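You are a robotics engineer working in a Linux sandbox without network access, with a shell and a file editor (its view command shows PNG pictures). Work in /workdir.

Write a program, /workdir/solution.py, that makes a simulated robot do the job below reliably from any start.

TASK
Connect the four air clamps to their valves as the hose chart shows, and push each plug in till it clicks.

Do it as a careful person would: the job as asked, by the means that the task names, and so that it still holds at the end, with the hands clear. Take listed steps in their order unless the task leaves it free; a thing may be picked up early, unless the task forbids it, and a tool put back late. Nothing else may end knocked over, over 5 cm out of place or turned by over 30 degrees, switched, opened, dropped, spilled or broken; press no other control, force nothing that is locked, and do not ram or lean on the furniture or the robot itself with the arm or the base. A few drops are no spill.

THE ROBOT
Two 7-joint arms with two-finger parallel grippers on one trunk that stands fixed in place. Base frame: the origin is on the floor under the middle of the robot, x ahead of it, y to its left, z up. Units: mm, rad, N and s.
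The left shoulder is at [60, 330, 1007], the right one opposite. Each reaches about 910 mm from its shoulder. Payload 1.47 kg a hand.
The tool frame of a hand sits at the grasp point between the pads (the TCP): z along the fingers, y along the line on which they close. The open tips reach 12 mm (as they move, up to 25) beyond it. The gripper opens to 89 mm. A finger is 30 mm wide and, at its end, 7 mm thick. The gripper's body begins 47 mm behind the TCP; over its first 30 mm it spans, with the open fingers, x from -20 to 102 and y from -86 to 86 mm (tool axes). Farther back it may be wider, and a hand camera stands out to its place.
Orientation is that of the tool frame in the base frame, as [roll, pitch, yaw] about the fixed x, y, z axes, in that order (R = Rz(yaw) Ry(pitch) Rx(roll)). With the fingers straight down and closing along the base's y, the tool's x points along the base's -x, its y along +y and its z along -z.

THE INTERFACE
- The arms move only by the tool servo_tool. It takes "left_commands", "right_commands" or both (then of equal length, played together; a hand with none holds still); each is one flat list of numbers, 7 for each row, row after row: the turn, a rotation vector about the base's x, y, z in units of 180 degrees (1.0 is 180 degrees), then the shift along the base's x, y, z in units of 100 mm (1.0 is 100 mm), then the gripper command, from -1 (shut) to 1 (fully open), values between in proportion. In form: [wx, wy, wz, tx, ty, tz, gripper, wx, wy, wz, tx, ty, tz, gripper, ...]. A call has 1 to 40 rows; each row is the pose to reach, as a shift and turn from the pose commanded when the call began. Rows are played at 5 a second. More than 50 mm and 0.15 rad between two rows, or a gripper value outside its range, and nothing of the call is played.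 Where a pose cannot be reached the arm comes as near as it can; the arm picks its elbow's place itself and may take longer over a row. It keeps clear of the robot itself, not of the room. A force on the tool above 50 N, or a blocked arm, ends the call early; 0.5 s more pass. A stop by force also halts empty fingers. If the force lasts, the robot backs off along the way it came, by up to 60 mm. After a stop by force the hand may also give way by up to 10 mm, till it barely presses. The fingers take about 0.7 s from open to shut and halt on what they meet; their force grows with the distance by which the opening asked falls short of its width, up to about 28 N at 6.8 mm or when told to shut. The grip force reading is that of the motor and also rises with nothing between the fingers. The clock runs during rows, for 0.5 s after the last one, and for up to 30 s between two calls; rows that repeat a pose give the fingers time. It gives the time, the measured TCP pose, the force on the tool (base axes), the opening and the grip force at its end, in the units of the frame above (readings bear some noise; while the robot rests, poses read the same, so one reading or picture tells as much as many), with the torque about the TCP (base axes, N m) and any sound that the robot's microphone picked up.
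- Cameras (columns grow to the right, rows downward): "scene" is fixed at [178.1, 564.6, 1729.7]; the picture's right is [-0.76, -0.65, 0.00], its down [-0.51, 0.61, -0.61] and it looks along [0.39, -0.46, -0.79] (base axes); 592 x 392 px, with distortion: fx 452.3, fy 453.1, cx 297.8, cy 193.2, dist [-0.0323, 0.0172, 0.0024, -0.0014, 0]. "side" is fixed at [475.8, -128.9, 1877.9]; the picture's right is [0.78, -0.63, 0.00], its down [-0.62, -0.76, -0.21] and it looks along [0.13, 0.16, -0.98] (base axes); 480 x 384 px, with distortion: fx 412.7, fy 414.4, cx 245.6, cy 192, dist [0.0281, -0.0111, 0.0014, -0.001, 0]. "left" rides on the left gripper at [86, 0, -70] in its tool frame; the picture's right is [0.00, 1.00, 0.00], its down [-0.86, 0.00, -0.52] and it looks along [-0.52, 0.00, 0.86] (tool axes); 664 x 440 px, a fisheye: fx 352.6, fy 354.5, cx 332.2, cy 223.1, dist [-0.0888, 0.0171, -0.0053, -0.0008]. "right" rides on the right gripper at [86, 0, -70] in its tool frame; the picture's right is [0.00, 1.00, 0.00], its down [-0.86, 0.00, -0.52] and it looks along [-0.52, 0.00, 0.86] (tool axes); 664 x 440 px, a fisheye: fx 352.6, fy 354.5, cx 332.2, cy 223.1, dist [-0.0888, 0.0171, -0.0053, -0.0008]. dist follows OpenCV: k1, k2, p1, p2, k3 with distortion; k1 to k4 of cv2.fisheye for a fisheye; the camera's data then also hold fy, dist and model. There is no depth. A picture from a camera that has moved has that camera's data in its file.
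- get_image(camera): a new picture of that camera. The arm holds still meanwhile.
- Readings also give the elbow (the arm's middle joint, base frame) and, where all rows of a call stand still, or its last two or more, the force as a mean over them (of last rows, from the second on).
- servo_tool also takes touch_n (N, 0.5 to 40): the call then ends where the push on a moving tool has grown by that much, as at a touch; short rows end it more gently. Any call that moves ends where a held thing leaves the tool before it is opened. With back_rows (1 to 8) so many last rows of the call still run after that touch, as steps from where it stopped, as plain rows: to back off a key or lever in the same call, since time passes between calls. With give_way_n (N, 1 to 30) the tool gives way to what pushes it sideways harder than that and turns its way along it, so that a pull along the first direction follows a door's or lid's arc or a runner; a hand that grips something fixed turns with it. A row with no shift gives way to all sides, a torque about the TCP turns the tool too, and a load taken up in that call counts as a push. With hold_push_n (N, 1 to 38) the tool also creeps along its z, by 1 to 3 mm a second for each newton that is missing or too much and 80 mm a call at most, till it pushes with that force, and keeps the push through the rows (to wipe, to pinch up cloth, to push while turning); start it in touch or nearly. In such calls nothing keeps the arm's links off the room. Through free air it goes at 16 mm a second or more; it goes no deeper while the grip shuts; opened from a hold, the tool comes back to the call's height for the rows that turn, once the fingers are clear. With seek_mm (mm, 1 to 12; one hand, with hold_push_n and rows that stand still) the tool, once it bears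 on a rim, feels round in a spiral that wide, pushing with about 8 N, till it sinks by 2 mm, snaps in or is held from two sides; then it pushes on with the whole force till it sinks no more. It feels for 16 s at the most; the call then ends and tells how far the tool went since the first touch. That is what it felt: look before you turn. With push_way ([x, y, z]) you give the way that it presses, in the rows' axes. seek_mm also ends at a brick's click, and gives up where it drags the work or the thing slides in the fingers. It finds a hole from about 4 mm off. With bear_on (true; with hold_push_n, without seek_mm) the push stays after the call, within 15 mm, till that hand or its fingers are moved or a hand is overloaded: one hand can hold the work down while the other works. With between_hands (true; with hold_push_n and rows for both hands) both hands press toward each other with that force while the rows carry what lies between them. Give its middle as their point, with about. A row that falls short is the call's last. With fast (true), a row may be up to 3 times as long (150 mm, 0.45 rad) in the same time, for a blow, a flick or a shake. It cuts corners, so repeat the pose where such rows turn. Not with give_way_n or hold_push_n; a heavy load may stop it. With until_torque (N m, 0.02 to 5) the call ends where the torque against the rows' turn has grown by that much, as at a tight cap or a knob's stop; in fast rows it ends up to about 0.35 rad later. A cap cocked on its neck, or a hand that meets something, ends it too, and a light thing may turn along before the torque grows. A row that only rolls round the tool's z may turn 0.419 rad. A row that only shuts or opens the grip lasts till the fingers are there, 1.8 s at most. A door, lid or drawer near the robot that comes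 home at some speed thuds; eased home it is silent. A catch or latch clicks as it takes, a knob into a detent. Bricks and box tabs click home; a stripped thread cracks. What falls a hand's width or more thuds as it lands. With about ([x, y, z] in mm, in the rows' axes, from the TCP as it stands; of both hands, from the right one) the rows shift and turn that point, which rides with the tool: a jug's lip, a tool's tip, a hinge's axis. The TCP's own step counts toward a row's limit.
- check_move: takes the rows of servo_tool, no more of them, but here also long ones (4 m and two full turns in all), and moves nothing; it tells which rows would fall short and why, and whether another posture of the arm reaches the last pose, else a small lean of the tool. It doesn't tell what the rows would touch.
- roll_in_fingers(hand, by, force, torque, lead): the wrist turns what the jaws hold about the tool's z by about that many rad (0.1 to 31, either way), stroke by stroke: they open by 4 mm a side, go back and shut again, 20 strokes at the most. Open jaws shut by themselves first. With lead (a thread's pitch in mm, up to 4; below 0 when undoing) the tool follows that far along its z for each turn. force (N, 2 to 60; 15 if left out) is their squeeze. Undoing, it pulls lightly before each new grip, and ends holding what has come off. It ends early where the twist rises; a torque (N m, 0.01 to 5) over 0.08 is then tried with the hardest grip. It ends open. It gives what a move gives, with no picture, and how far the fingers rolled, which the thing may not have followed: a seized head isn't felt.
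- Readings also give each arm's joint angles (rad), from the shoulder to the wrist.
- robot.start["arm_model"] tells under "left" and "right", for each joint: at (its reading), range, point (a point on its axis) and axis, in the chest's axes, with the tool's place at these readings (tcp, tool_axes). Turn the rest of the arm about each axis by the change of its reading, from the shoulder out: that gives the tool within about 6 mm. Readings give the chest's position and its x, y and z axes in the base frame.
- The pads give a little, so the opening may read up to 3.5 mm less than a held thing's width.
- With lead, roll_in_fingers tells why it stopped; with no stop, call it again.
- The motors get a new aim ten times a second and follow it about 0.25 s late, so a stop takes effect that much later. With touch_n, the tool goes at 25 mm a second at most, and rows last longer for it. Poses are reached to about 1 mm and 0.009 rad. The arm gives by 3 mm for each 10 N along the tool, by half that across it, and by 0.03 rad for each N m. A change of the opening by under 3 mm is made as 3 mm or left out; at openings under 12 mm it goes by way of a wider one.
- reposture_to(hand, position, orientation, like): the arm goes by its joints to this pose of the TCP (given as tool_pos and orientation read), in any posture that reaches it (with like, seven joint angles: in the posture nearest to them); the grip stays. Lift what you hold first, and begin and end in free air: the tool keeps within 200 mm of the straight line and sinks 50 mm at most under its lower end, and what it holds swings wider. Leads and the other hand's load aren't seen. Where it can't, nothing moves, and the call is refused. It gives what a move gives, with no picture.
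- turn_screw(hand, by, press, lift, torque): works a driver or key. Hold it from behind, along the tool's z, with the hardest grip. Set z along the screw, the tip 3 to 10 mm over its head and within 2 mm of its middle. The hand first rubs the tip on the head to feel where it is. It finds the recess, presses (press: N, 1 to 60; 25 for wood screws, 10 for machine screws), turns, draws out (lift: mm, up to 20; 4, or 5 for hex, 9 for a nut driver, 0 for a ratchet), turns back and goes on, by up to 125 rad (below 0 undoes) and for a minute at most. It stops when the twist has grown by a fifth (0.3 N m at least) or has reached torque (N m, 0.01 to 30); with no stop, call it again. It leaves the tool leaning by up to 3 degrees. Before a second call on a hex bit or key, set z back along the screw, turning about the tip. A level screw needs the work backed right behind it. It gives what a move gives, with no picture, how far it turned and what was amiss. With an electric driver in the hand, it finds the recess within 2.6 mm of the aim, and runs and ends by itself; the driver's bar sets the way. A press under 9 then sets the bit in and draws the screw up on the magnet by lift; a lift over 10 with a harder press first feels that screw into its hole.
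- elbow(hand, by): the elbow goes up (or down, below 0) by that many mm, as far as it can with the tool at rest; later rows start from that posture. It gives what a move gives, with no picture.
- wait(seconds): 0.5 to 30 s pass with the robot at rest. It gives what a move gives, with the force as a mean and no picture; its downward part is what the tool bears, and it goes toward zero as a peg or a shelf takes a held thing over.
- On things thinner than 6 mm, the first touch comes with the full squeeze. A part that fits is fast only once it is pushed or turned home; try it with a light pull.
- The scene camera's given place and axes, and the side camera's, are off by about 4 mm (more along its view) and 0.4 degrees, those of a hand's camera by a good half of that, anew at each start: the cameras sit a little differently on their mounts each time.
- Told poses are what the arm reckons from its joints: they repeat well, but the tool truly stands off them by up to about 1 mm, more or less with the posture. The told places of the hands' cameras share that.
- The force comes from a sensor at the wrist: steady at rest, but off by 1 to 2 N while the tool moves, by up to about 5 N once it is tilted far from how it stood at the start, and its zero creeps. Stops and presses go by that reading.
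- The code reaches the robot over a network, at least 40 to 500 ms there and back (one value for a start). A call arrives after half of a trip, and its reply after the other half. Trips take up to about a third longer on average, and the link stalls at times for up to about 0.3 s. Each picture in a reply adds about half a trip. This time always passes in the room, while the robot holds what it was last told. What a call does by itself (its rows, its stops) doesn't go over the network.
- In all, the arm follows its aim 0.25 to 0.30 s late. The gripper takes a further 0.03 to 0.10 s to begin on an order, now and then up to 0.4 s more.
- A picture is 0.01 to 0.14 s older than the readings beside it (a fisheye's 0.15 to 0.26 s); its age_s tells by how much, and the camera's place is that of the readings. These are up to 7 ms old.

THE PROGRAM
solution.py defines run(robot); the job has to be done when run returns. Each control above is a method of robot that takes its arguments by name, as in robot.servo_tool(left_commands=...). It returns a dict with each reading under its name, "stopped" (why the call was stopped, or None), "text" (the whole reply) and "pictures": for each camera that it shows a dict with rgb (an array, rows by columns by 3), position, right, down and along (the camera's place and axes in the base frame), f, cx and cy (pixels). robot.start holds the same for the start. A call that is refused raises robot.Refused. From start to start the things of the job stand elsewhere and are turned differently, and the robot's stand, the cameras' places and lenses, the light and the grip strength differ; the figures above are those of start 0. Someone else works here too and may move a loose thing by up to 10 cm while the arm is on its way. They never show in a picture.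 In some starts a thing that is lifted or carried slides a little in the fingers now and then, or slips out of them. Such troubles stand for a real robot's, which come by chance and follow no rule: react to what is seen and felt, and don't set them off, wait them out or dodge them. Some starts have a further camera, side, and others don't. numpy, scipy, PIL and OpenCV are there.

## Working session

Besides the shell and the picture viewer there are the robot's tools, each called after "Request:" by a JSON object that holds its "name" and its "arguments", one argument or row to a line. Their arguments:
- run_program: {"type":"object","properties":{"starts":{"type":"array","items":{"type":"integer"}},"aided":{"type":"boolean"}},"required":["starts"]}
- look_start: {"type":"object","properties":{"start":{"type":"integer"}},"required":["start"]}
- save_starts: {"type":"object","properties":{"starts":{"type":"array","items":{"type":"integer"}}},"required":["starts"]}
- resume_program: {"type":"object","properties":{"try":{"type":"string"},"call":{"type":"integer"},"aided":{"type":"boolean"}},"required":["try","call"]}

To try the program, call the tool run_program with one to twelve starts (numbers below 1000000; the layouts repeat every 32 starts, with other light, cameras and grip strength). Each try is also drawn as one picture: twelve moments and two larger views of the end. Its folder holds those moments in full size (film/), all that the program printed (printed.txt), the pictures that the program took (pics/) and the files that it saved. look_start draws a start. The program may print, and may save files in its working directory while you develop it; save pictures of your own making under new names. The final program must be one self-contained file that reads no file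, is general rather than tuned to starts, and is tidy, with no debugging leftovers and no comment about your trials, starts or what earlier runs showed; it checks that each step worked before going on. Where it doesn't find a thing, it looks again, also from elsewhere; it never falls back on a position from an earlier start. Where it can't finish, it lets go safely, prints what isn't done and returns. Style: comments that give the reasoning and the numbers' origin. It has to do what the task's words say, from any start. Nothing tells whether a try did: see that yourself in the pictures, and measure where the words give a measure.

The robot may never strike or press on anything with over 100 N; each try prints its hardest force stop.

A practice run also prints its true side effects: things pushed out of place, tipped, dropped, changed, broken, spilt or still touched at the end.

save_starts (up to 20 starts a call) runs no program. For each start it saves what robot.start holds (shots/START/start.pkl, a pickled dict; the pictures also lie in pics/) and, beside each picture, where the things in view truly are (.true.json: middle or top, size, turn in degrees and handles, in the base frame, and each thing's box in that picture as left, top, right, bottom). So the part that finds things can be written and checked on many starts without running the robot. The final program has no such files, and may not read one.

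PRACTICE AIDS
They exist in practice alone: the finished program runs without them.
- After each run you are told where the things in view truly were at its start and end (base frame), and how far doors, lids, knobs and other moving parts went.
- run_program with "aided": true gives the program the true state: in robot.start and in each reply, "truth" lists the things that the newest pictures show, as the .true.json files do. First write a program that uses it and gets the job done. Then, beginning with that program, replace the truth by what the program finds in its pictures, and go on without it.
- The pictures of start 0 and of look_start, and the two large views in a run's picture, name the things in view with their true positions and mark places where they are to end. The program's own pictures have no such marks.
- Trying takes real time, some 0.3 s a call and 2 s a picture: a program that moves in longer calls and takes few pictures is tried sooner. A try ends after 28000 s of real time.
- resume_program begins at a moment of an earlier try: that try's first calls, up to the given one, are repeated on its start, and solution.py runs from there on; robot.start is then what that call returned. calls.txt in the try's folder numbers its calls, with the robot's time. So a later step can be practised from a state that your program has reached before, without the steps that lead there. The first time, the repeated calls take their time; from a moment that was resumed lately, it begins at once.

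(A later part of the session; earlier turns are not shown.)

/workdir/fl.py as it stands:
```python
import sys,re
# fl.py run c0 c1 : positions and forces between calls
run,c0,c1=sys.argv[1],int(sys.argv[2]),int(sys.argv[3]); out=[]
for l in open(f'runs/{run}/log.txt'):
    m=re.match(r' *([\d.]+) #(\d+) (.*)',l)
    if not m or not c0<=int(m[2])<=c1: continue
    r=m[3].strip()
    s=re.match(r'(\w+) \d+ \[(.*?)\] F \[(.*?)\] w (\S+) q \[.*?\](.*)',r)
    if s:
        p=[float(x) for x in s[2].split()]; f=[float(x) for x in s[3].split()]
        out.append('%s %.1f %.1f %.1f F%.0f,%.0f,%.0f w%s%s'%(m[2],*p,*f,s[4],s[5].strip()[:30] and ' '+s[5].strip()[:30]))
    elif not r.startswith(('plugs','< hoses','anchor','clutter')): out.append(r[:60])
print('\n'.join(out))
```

View /workdir/v/a.png

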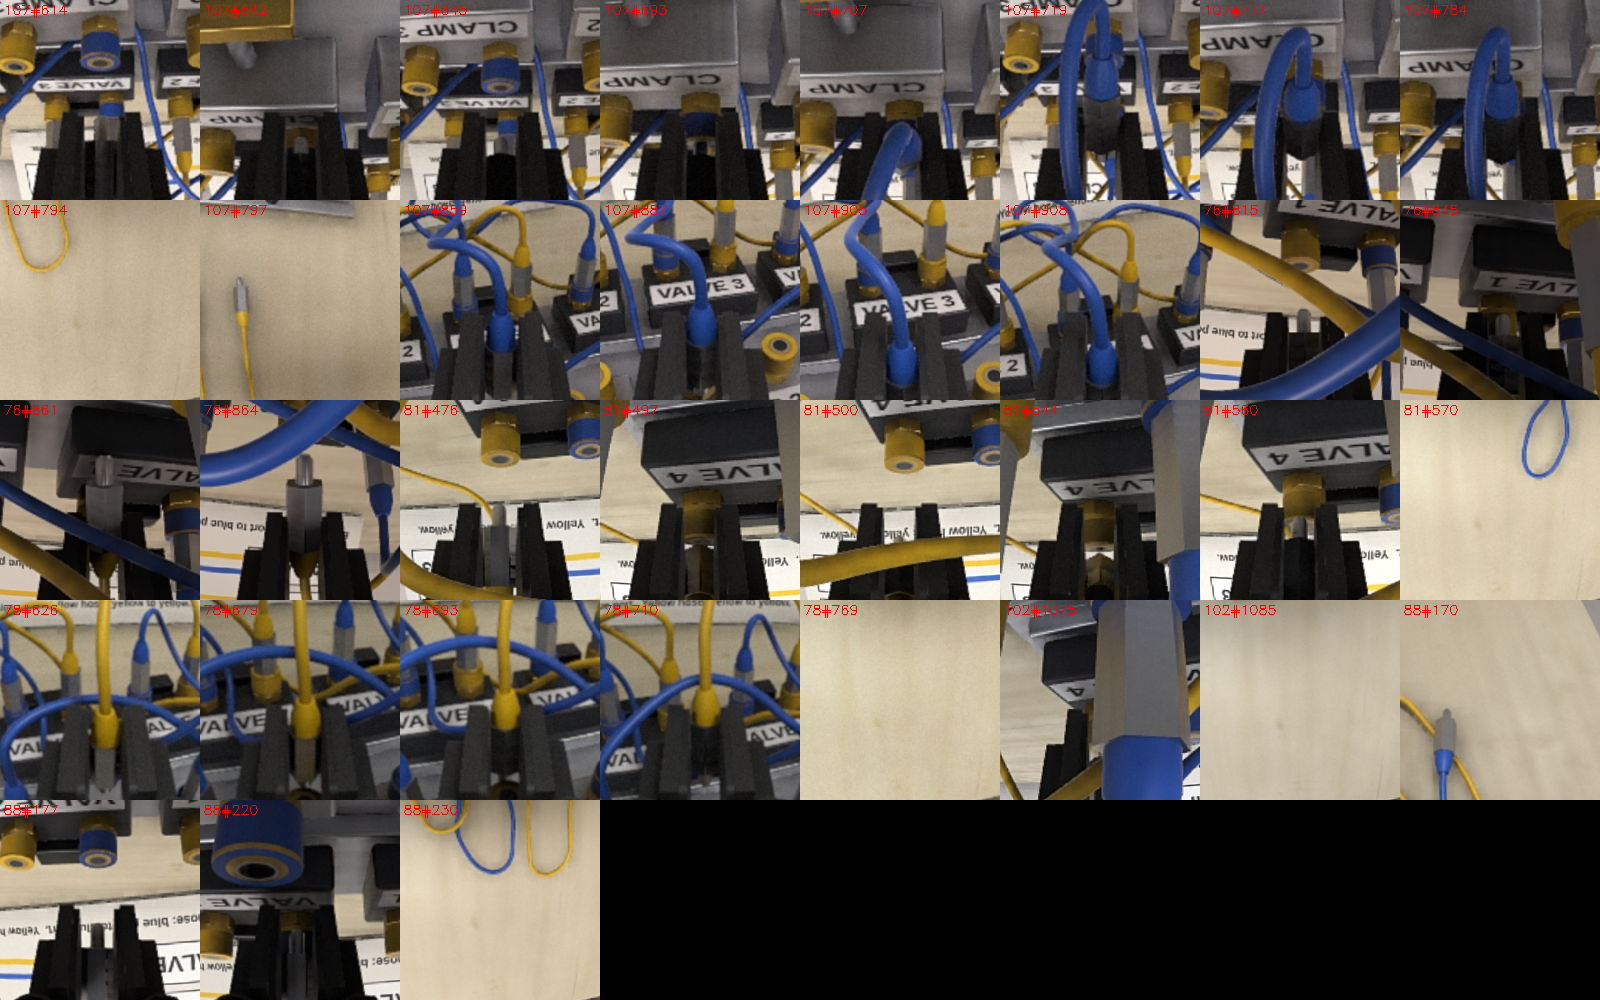

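```bash
cd /workdir && p(){ echo "== $1"; python3 fl.py $1 $2 $3 | awk '{printf "%s | ", $0} END{print ""}' | sed 's/  */ /g'; }; p 032_start107 612 645; p 030_start76 815 861; p 030_start81 476 545;  p 032_start88 177 224
```

```text
== 032_start107
612 607.0 -140.0 848.4 F0,0,-0 w12.9 | < sight = -0.9/-23.7 | 615 606.2 -139.6 825.3 F0,0,-0 w12.9 | 616 606.0 -140.9 828.6 F-0,0,0 w12.9 | 617 606.3 -139.9 827.6 F0,1,-0 w12.9 | 618 606.4 -139.8 825.5 F0,0,0 w12.9 | 619 606.5 -139.8 824.6 F-1,0,2 w12.9 | 620 606.6 -139.7 824.6 F1,1,6 w12.9 | 621 606.5 -139.7 824.5 F-1,0,10 w12.9 | 622 606.5 -139.8 824.5 F0,0,13 w12.9 | 623 606.2 -140.0 825.1 F0,0,-0 w12.9 | < seat = None | 624 606.5 -139.9 832.4 F0,0,-1 w12.9 | 625 603.1 -140.5 828.3 F0,-0,0 w12.9 | 626 601.9 -140.2 827.7 F0,1,0 w12.9 | 627 601.8 -140.1 825.6 F-0,0,0 w12.9 | 628 601.8 -140.0 824.2 F-1,0,1 w12.9 | 629 601.7 -139.9 824.1 F-2,-0,4 w12.9 | 630 600.2 -140.1 819.0 F-0,0,-0 w12.9 | 631 599.9 -140.0 816.6 F-1,-0,2 w12.9 | 632 599.8 -139.9 816.5 F1,0,5 w12.9 | 633 599.7 -139.9 816.4 F-1,0,10 w12.9 | 634 599.7 -139.8 816.4 F-1,1,14 w12.9 | < seat = [0. 0.7 0.2] | 635 599.7 -139.9 816.4 F-1,0,18 w12.9 | 636 599.6 -139.8 816.3 F-1,-0,21 w12.9 | 637 599.5 -139.8 815.7 F0,-0,24 w12.9 | 638 598.8 -139.6 814.3 F-0,0,24 w12.9 | 639 598.7 -139.6 813.8 F-0,-0,27 w12.9 | 640 593.9 -139.7 805.7 F-4,0,-1 w11.7 stopped in row 2 (right hand): | < sight = -4.2/15.2 | < press_home = False | 643 596.6 -139.8 842.5 F0,1,-0 w11.7 | < sight = -0.7/-22.4 | 
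== 030_start76
< sight = ?/-22.3 | 816 686.8 72.1 827.0 F-4,-3,2 w11.2 | 817 693.3 81.5 830.0 F0,0,1 w11.2 | 818 690.5 77.5 830.5 F0,0,1 w11.2 | 819 690.7 77.2 829.5 F0,1,1 w11.2 | 820 690.8 77.1 829.0 F-0,1,3 w11.2 | 821 690.9 76.9 829.0 F-0,1,6 w11.2 | 822 691.0 77.0 829.0 F1,1,9 w11.2 | 823 690.5 76.8 828.6 F-1,1,12 w11.2 | 824 690.6 76.8 828.7 F0,1,3 w11.2 | < seat = None | 825 690.1 77.0 830.9 F0,1,1 w11.2 | 826 687.3 76.6 831.1 F0,0,1 w11.2 | 827 686.1 76.0 829.6 F0,0,1 w11.2 | 828 686.0 76.0 828.3 F-1,1,3 w11.2 | 829 684.2 75.7 823.5 F-1,-0,1 w11.2 | 830 684.4 75.8 822.7 F-1,-0,2 w11.2 | 831 683.5 76.3 820.6 F0,0,5 w11.2 | 832 683.6 76.2 820.6 F-1,0,8 w11.2 | 833 683.5 76.2 820.5 F-1,1,11 w11.2 | 834 683.6 76.2 820.5 F-0,1,14 w11.2 | < seat = [0.3 0.5 0.8] | 835 683.6 76.2 820.5 F-2,1,18 w11.2 | 836 683.5 76.2 820.4 F-2,2,22 w11.2 | 837 683.5 75.9 820.4 F-1,2,24 w11.2 | 838 683.4 75.9 820.3 F-1,2,26 w11.2 | 839 683.3 75.6 819.7 F-1,2,28 w11.2 | 840 682.3 75.6 818.4 F-2,1,30 w11.2 | 841 681.9 75.6 817.8 F-2,1,32 w11.2 | 842 681.4 76.6 818.1 F1,-1,5 w11.2 | 843 681.8 77.4 819.1 F0,0,2 w11.2 | < sight = ?/7.2 | > regrip | 846 682.2 77.1 819.0 F1,-0,2 w19.2 | 847 694.8 78.1 826.0 F0,0,1 w19.2 | 848 694.7 78.2 826.1 F0,0,1 w11.7 | < regrip = [0.1 0.1 1.1] | 849 694.7 78.1 826.0 F-0,1,6 w11.7 | 850 694.7 77.9 825.8 F-1,1,10 w11.7 | 851 694.9 77.8 825.6 F-2,1,14 w11.7 | 852 694.7 77.6 825.6 F-0,1,18 w11.7 | 853 694.8 77.5 825.1 F0,0,20 w11.2 | 854 694.6 77.6 823.0 F-0,1,20 w11.2 | 855 694.6 77.8 821.8 F1,0,21 w11.2 | 856 694.3 77.8 820.2 F0,0,22 w11.2 | 857 693.8 77.8 819.2 F1,0,24 w11.2 | 858 693.5 77.9 819.3 F0,-1,6 w11.2 | 859 693.4 78.8 819.5 F0,-1,3 w11.2 | < sight = 11.1/23.3 | < press_home = False | 
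== 030_start81
< sight = ?/-22.6 | 477 691.2 -151.9 826.7 F-1,-1,-0 w11.2 | 478 692.2 -151.2 828.5 F-0,-1,-1 w11.2 | 479 691.8 -152.5 828.4 F-1,-1,-1 w11.2 | 480 692.1 -152.4 827.6 F-1,-0,-1 w11.2 | 481 692.1 -152.4 826.4 F-1,-1,0 w11.2 | 482 692.7 -152.3 825.6 F-0,-1,3 w11.2 | 483 693.5 -153.3 822.5 F3,-1,2 w11.2 | 484 694.1 -153.7 820.7 F4,-2,3 w11.2 | 485 693.9 -153.6 819.0 F4,-2,4 w11.2 | 486 693.9 -153.3 819.0 F1,-2,9 w11.2 | 487 694.0 -153.4 819.0 F1,-2,12 w11.2 | < seat = [-0.6 -0.7 -0.7] | 488 694.0 -153.3 818.9 F-0,-2,16 w11.2 | 489 693.8 -153.2 818.6 F-1,-2,19 w11.2 | 490 692.8 -153.1 817.2 F-1,-2,20 w11.2 | 491 692.3 -152.9 815.7 F-1,-2,21 w11.2 | 492 691.7 -152.7 814.2 F1,-1,22 w11.2 | 493 691.9 -152.6 813.7 F-2,-1,24 w11.2 | 494 692.0 -152.8 813.9 F1,1,3 w11.2 | 495 691.6 -153.5 814.2 F1,0,0 w11.2 | < sight = 0.1/11.3 | < press_home = False | 498 691.5 -154.0 845.7 F-1,-1,-1 w11.2 | < sight = -0.4/-20.3 | 501 691.3 -151.7 826.4 F-1,-1,-1 w11.2 | 502 688.2 -150.8 828.3 F-0,-1,-1 w11.2 | 503 688.2 -150.5 828.4 F-0,-1,-1 w11.2 | 504 688.3 -150.6 826.4 F-1,-1,-1 w11.2 | 505 687.4 -150.7 824.1 F-0,-0,-1 w11.2 | 506 687.3 -151.0 822.9 F-0,-0,-1 w11.2 | 507 687.4 -150.7 820.6 F-0,-0,0 w11.2 | 508 687.4 -150.6 819.4 F-0,-0,1 w11.2 | 509 687.4 -150.5 819.1 F-1,-1,5 w11.2 | 510 687.3 -150.5 818.9 F-1,0,7 w11.2 | 511 687.5 -150.2 818.5 F-1,-0,10 w11.2 | 512 687.7 -150.1 818.9 F-1,-0,2 w11.2 | 513 688.3 -149.9 820.4 F-1,-1,-0 w11.2 | < seat = None | 514 688.0 -149.8 832.1 F-1,-1,-1 w11.2 | 515 695.5 -152.8 828.9 F-1,-0,-1 w11.2 | 516 695.6 -152.7 827.8 F-1,-1,-1 w11.2 | 517 695.5 -152.7 825.3 F-1,-1,-1 w11.2 | 518 695.8 -152.8 823.4 F-1,-0,-1 w11.2 | 519 695.7 -152.8 821.7 F-0,-1,-1 w11.2 | 520 695.8 -152.8 819.5 F-0,-1,-1 w11.2 | 521 695.8 -152.9 817.5 F-1,-1,-1 w11.2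 | 522 695.9 -152.5 816.3 F-1,-1,1 w11.2 | 523 694.5 -153.0 815.3 F-2,-1,3 w11.2 | 524 694.6 -153.0 815.2 F-2,-1,6 w11.2 | 525 694.6 -153.1 815.2 F-3,-1,10 w11.2 | 526 694.5 -153.0 815.1 F-3,-1,13 w11.2 | 527 694.1 -153.0 815.0 F-1,-1,0 w11.2 | < seat = None | 528 694.7 -152.6 832.1 F-1,-1,-1 w11.2 | 529 683.5 -150.4 828.8 F-1,-0,-1 w11.2 | 530 684.4 -149.5 827.5 F-1,-1,-1 w11.2 | 531 684.6 -149.6 825.8 F-0,-1,-0 w11.2 | 532 684.3 -149.6 823.9 F-0,-1,0 w11.2 | 533 684.3 -149.5 822.2 F-0,-0,1 w11.2 | 534 684.3 -149.1 820.9 F0,-0,1 w11.2 | 535 684.0 -149.9 819.1 F-1,-1,4 w11.2 | 536 684.2 -149.8 819.0 F-2,-1,7 w11.2 | 537 684.1 -149.8 818.9 F-2,-1,10 w11.2 | 538 684.0 -149.6 818.7 F-3,-0,13 w11.2 | < seat = [-0.8 -0.9 -0.6] | 539 681.9 -149.0 816.2 F-4,-1,16 w11.2 | 540 680.8 -148.7 814.3 F-4,-0,16 w11.2 | 541 680.1 -148.5 812.7 F-5,-1,18 w11.2 | 542 681.8 -149.9 813.6 F0,-0,0 w11.2 | < sight = ?/11.4 | > regrip | 545 681.7 -149.8 813.9 F-0,-0,0 w19.2 | 
== 032_start88
< sight = -6.0/-28.9 | 178 692.7 88.6 821.3 F-2,-0,-1 w12.8 | 179 693.7 88.7 823.1 F-2,0,-1 w12.8 | 180 693.2 89.6 822.1 F-2,-0,-1 w12.8 | 181 693.2 89.6 820.0 F-2,-1,-1 w12.8 | 182 693.3 89.8 819.5 F-2,-1,1 w12.8 | 183 693.3 89.8 819.4 F-4,-1,4 w12.8 | 184 693.3 89.7 819.5 F-3,-1,6 w12.8 | 185 693.2 89.7 819.4 F-3,-1,9 w12.8 | 186 693.2 89.8 819.3 F-3,-1,11 w12.8 | 187 693.2 89.6 819.4 F-1,1,2 w12.8 | 188 693.1 89.6 819.5 F-1,0,1 w12.8 | < seat = None | 189 693.7 89.6 825.5 F-2,0,-1 w12.8 | 190 688.9 89.5 823.9 F-2,0,-1 w12.8 | 191 689.1 88.6 822.8 F-2,0,-0 w12.8 | 192 689.0 88.8 820.4 F-2,0,-0 w12.8 | 193 688.9 88.9 819.2 F-2,0,-0 w12.8 | 194 688.9 89.0 819.1 F-3,-1,2 w12.8 | 195 688.8 88.9 818.9 F-3,-1,5 w12.8 | 196 688.7 89.0 818.8 F-5,-2,8 w12.8 | 197 688.6 89.2 818.7 F-3,-1,10 w12.8 | 198 685.8 89.7 810.2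 F-6,0,7 w12.8 | 199 685.8 89.7 810.2 F-6,-0,9 w12.8 | 200 685.8 89.6 810.1 F-2,2,11 w12.8 | < seat = [-2. 0.2 -0.5] | 201 685.7 89.6 809.9 F-3,1,15 w12.8 | 202 685.7 89.5 809.9 F-4,0,18 w12.8 | 203 685.7 89.5 809.8 F-4,0,20 w12.8 | 204 685.7 89.6 809.8 F-6,-1,24 w12.8 | 205 685.1 90.1 808.8 F-5,-0,24 w12.8 | 206 685.1 90.1 808.5 F-3,0,25 w12.8 | 207 685.0 90.2 808.4 F-4,0,28 w12.8 | 208 684.9 90.1 808.2 F-3,1,29 w12.8 | 209 684.6 90.2 808.3 F-2,-0,0 w12.8 stopped in row 2 (right hand): | 210 684.9 90.5 808.2 F-3,-1,5 w12.8 | 211 684.8 90.5 808.1 F-4,-1,9 w12.8 | 212 684.8 90.4 808.1 F-2,-0,12 w12.8 | 213 684.7 90.3 808.0 F-4,-1,16 w12.8 | 214 684.8 90.4 807.9 F-4,-2,18 w12.8 | 215 684.7 90.4 807.9 F-4,-1,20 w12.8 | 216 684.7 90.4 807.8 F-4,-2,22 w12.8 | 217 684.5 90.3 808.1 F-2,-0,6 w12.8 | 218 684.0 89.9 808.2 F-1,1,1 w12.8 | < sight = -2.5/8.6 | > regrip | 221 684.5 89.2 807.1 F-2,0,-0 w19.3 | 222 695.5 88.4 824.6 F-2,0,-0 w19.3 | 223 695.5 88.4 824.6 F-2,0,-1 w0.0 | ! regrip the fingers shut to 0.0 mm, which is not the plug a | ! press_home the fingers shut to 0.0 mm, which is not the pl | ! bring the fingers shut to 0.0 mm, which is not the plug al | ! finish the fingers shut to 0.0 mm, which is not the plug a | PRINT trying again: the fingers shut to 0.0 mm, which is not | 224 695.4 88.4 824.6 F-2,-0,-1 w20.0 | 
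```

```bash
cd /workdir && cat > t30.py <<'EOF'
# seats: sink from the first touch, sideways move, and what came of it
import re,glob,sys,numpy as np,collections
rows=[];seqs=collections.Counter()
for run in sorted(sum([glob.glob('runs/%s_*'%a) for a in sys.argv[1:]],[])):
    S=[];cur=None;ref=None;seq=''
    for l in open(run+'/log.txt'):
        m=re.match(r' *([\d.]+) #(\d+) (.*)',l)
        if not m: continue
        r=m[3].strip(); s=re.match(r'servo (\d+) \[(.*?)\] F \[(.*?)\] w (\S+) q \[.*?\](.*)',r)
        if s: S.append((int(s[1]),np.array(s[2].split(),float),np.array(s[3].split(),float),s[5])); continue
        if r.startswith('< pick'): t=re.search(r'\)t(\d+)',r); tilt=int(t[1]) if t else 0
        if r.startswith('errand'): e=r.split(); seq=''
        if r.startswith('< sight'): ref=S[-1][1][2]+float(r.split('/')[1])
        if r.startswith('< seat'):
            if 'None' in r: seq+='x'; continue
            rest=np.array(r.split('[')[1].strip(']').split(),float)
            k=max(i for i in range(len(S)) if S[i][0]>=3 and np.allclose(S[i][2],rest,atol=.06)); T=S[k+1:]
            i=next(i for i,t in enumerate(T) if t[2][2]-rest[2]>1.5)
            cur=[run[7:8]+run[14:],int(m[2]),e[1],e[5],e[7],tilt,T[i][1][2]-T[-1][1][2],ref-T[i][1][2],ref-T[-1][1][2],(T[-1][1]-T[i][1])[:2],any('snap' in t[3] for t in T)]
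        if 'press_home' in r and cur:
            ok=r.endswith('True'); rows.append(cur+[ok]); cur=None; seq+='+' if ok else 'N'
            if seq!='+' and ok or r.startswith('!'): print(rows[-1][:6],seq)
            seqs[seq]+=ok
A=np.array([r[6:9] for r in rows if r[-1]]); print(len(A),np.percentile(A,[0,1,5,50,95,99,100],axis=0).round(1).T)
for r in rows:
    if not r[-1] or r[6]>5 or r[8]>7.3: print(r[:6],'sink %.1f touched %.1f depth %.1f'%tuple(r[6:9]),r[9].round(1),r[10:])
print(collections.Counter(r[5] for r in rows if r[5]))
EOF
python3 t30.py 028 030 032
```

```text
Traceback (most recent call last):
  File "/workdir/t30.py", line 19, in <module>
    cur=[run[7:8]+run[14:],int(m[2]),e[1],e[5],e[7],tilt,T[i][1][2]-T[-1][1][2],ref-T[i][1][2],ref-T[-1][1][2],(T[-1][1]-T[i][1])[:2],any('snap' in t[3] for t in T)]
                                               ~^^^
IndexError: list index out of range
```

```bash
cd /workdir && sed -i "s/e=r.split(); seq=''/e=r.split()+['0','0']; seq=''/" t30.py && python3 t30.py 028 030 032
```

```text
['865', 198, 'V3y', '65', '0', 0] xxxNN
['865', 488, 'V3b', '65', '0', 0] NNxxN
['865', 847, 'V2b', '35', '0', 0] xxxxN
['866', 272, 'V3b', '65', '0', 0] N
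['866', 369, 'V3b', '65', '0', 0] xN
['866', 515, 'V3b', '65', '0', 0] xxxNN
['866', 1251, 'C3y', '86', '0', 0] NxxxxNx+
['867', 880, 'C2y', '86', '0', 10] xxxxN
['868', 803, 'C2y', '86', '0', 0] xx+
['871', 435, 'V2b', '35', '0', 6] xNNxN
['872', 560, 'V1y', '35', '0', 0] x+
['872', 757, 'C2b', '86', '0', 0] xN+
['873', 591, 'V4y', '65', '0', 0] N
['078', 477, 'V4b', '35', '-30', 0] x+
['081', 538, 'V4y', '35', '-30', 0] NxxN
['082', 610, 'V1b', '35', '20', 0] x+
['082', 891, 'C3y', '86', '0', 1] xx+
['083', 196, 'V3y', '35', '0', 0] xx+
['2102', 955, 'V4y', '35', '0', 0] x+
['2102', 1064, 'V4y', '35', '0', 0] xN
['2106', 576, 'C2y', '50', '0', 0] x+
['2107', 409, 'V2y', '35', '0', 0] x+
['2107', 761, 'C3b', '35', '10', 13] xNxxxNxxxN
['2107', 1075, 'C3b', '86', '0', 0] xx+
['288', 200, 'V2b', '35', '0', 13] xN
['288', 925, 'C2b', '40', '-20', 0] x+
['290', 481, 'V4y', '35', '-30', 0] x+
['294', 129, 'V3y', '40', '-20', 0] x+
562 [[ 1.5  2.2  2.7  3.4  4.2  4.6  5.3]
 [-2.  -1.2 -0.2  1.1  2.3  3.3  4.7]
 [ 1.   1.9  3.1  4.6  5.8  6.6  8.2]]
['864', 124, 'V2b', '65', '0', 0] sink 4.2 touched 3.8 depth 8.0 [-0.7  0.1] [False, True]
['865', 159, 'V3y', '65', '0', 0] sink 1.9 touched 1.5 depth 3.4 [-1.4  0.8] [False, False]
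['865', 198, 'V3y', '65', '0', 0] sink 8.1 touched 4.1 depth 12.2 [-2.5 -0.6] [False, False]
['865', 356, 'V3b', '65', '0', 0] sink 3.3 touched 0.0 depth 3.3 [-0.1  0. ] [False, False]
['865', 413, 'V3b', '65', '0', 0] sink 3.3 touched -4.8 depth -1.5 [1. 0.] [False, False]
['865', 488, 'V3b', '65', '0', 0] sink 3.1 touched 1.8 depth 4.9 [-0.1  0.5] [False, False]
['865', 847, 'V2b', '35', '0', 0] sink 1.4 touched 1.0 depth 2.4 [-0.2  0.1] [False, False]
['866', 272, 'V3b', '65', '0', 0] sink 7.4 touched 0.2 depth 7.6 [-1.   0.7] [False, False]
['866', 369, 'V3b', '65', '0', 0] sink 2.1 touched 0.2 depth 2.3 [-0.6  0.1] [False, False]
['866', 493, 'V3b', '65', '0', 0] sink 9.1 touched -0.2 depth 8.9 [-1.7  0.9] [False, False]
['866', 515, 'V3b', '65', '0', 0] sink 1.8 touched -1.7 depth 0.1 [-0.6  0.1] [False, False]
['866', 1086, 'C3y', '86', '0', 0] sink 2.5 touched 2.3 depth 4.8 [-0.3  0.2] [False, False]
['866', 1179, 'C3y', '86', '0', 0] sink 2.8 touched -0.1 depth 2.7 [-0.6  0.1] [False, False]
['866', 1251, 'C3y', '86', '0', 0] sink 3.5 touched 4.7 depth 8.2 [-2.4 -2.1] [False, True]
['867', 880, 'C2y', '86', '0', 10] sink 9.7 touched -1.9 depth 7.8 [0.  2.9] [False, False]
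['871', 342, 'V2b', '35', '0', 6] sink 3.0 touched 4.5 depth 7.5 [-0.9 -0.6] [False, False]
['871', 368, 'V2b', '35', '0', 6] sink 3.1 touched 1.2 depth 4.3 [-1.1 -0.9] [False, False]
['871', 435, 'V2b', '35', '0', 6] sink 5.3 touched 2.2 depth 7.5 [0.8 0.4] [False, False]
['872', 738, 'C2b', '86', '0', 0] sink 8.3 touched 2.8 depth 11.1 [-2.2  0.7] [False, False]
['872', 895, 'V4y', '35', '0', 0] sink 8.7 touched 0.4 depth 9.1 [-2.6 -0.2] [False, False]
['873', 145, 'V3y', '65', '0', 0] sink 3.4 touched 4.3 depth 7.7 [-0.9  0.2] [False, True]
['873', 591, 'V4y', '65', '0', 0] sink 6.7 touched 0.4 depth 7.1 [ 0. -1.] [False, False]
['875', 430, 'V3y', '65', '0', 17] sink 1.8 touched 3.6 depth 5.4 [-0.1 -0.3] [False, False]
['076', 834, 'V1y', '35', '30', 0] sink 7.8 touched -1.8 depth 6.0 [-2.4  0.2] [False, False]
['078', 669, 'C3y', '86', '0', 0] sink 8.0 touched -1.1 depth 6.9 [ 0.1 -3. ] [False, False]
['081', 487, 'V4y', '35', '-30', 0] sink 6.6 touched 0.0 depth 6.6 [ 1.3 -1.1] [False, False]
['081', 538, 'V4y', '35', '-30', 0] sink 2.2 touched 4.5 depth 6.7 [-0.3 -0.5] [False, False]
['081', 770, 'C3y', '86', '0', 0] sink 5.2 touched -0.4 depth 4.8 [-0.3 -0.1] [False, True]
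['2102', 1064, 'V4y', '35', '0', 0] sink 2.1 touched 1.9 depth 4.0 [0.  0.1] [False, False]
['2107', 634, 'C3b', '35', '10', 13] sink 7.7 touched 0.6 depth 8.3 [-2.   0.1] [False, False]
['2107', 685, 'C3b', '35', '10', 13] sink 1.9 touched 2.9 depth 4.8 [0.1 0.2] [False, False]
['2107', 761, 'C3b', '35', '10', 13] sink 2.2 touched 2.1 depth 4.3 [-1.6  1.1] [False, False]
['2107', 877, 'C3b', '86', '0', 0] sink 8.2 touched -1.1 depth 7.1 [-2.9  0.1] [False, False]
['288', 200, 'V2b', '35', '0', 13] sink 9.0 touched -0.1 depth 8.9 [-3.1  0.6] [False, False]
['291', 625, 'V4y', '35', '-10', 0] sink 5.3 touched 0.9 depth 6.2 [-0.9  0.1] [False, True]
['294', 712, 'C3b', '86', '0', 0] sink 3.7 touched 4.0 depth 7.7 [-0.2 -0.2] [False, True]
Counter({1: 13, 13: 9, 6: 6, 2: 6, 3: 4, 8: 3, 17: 3, 10: 3, 12: 2, 7: 2, 15: 1, 9: 1, 5: 1, 4: 1})
```

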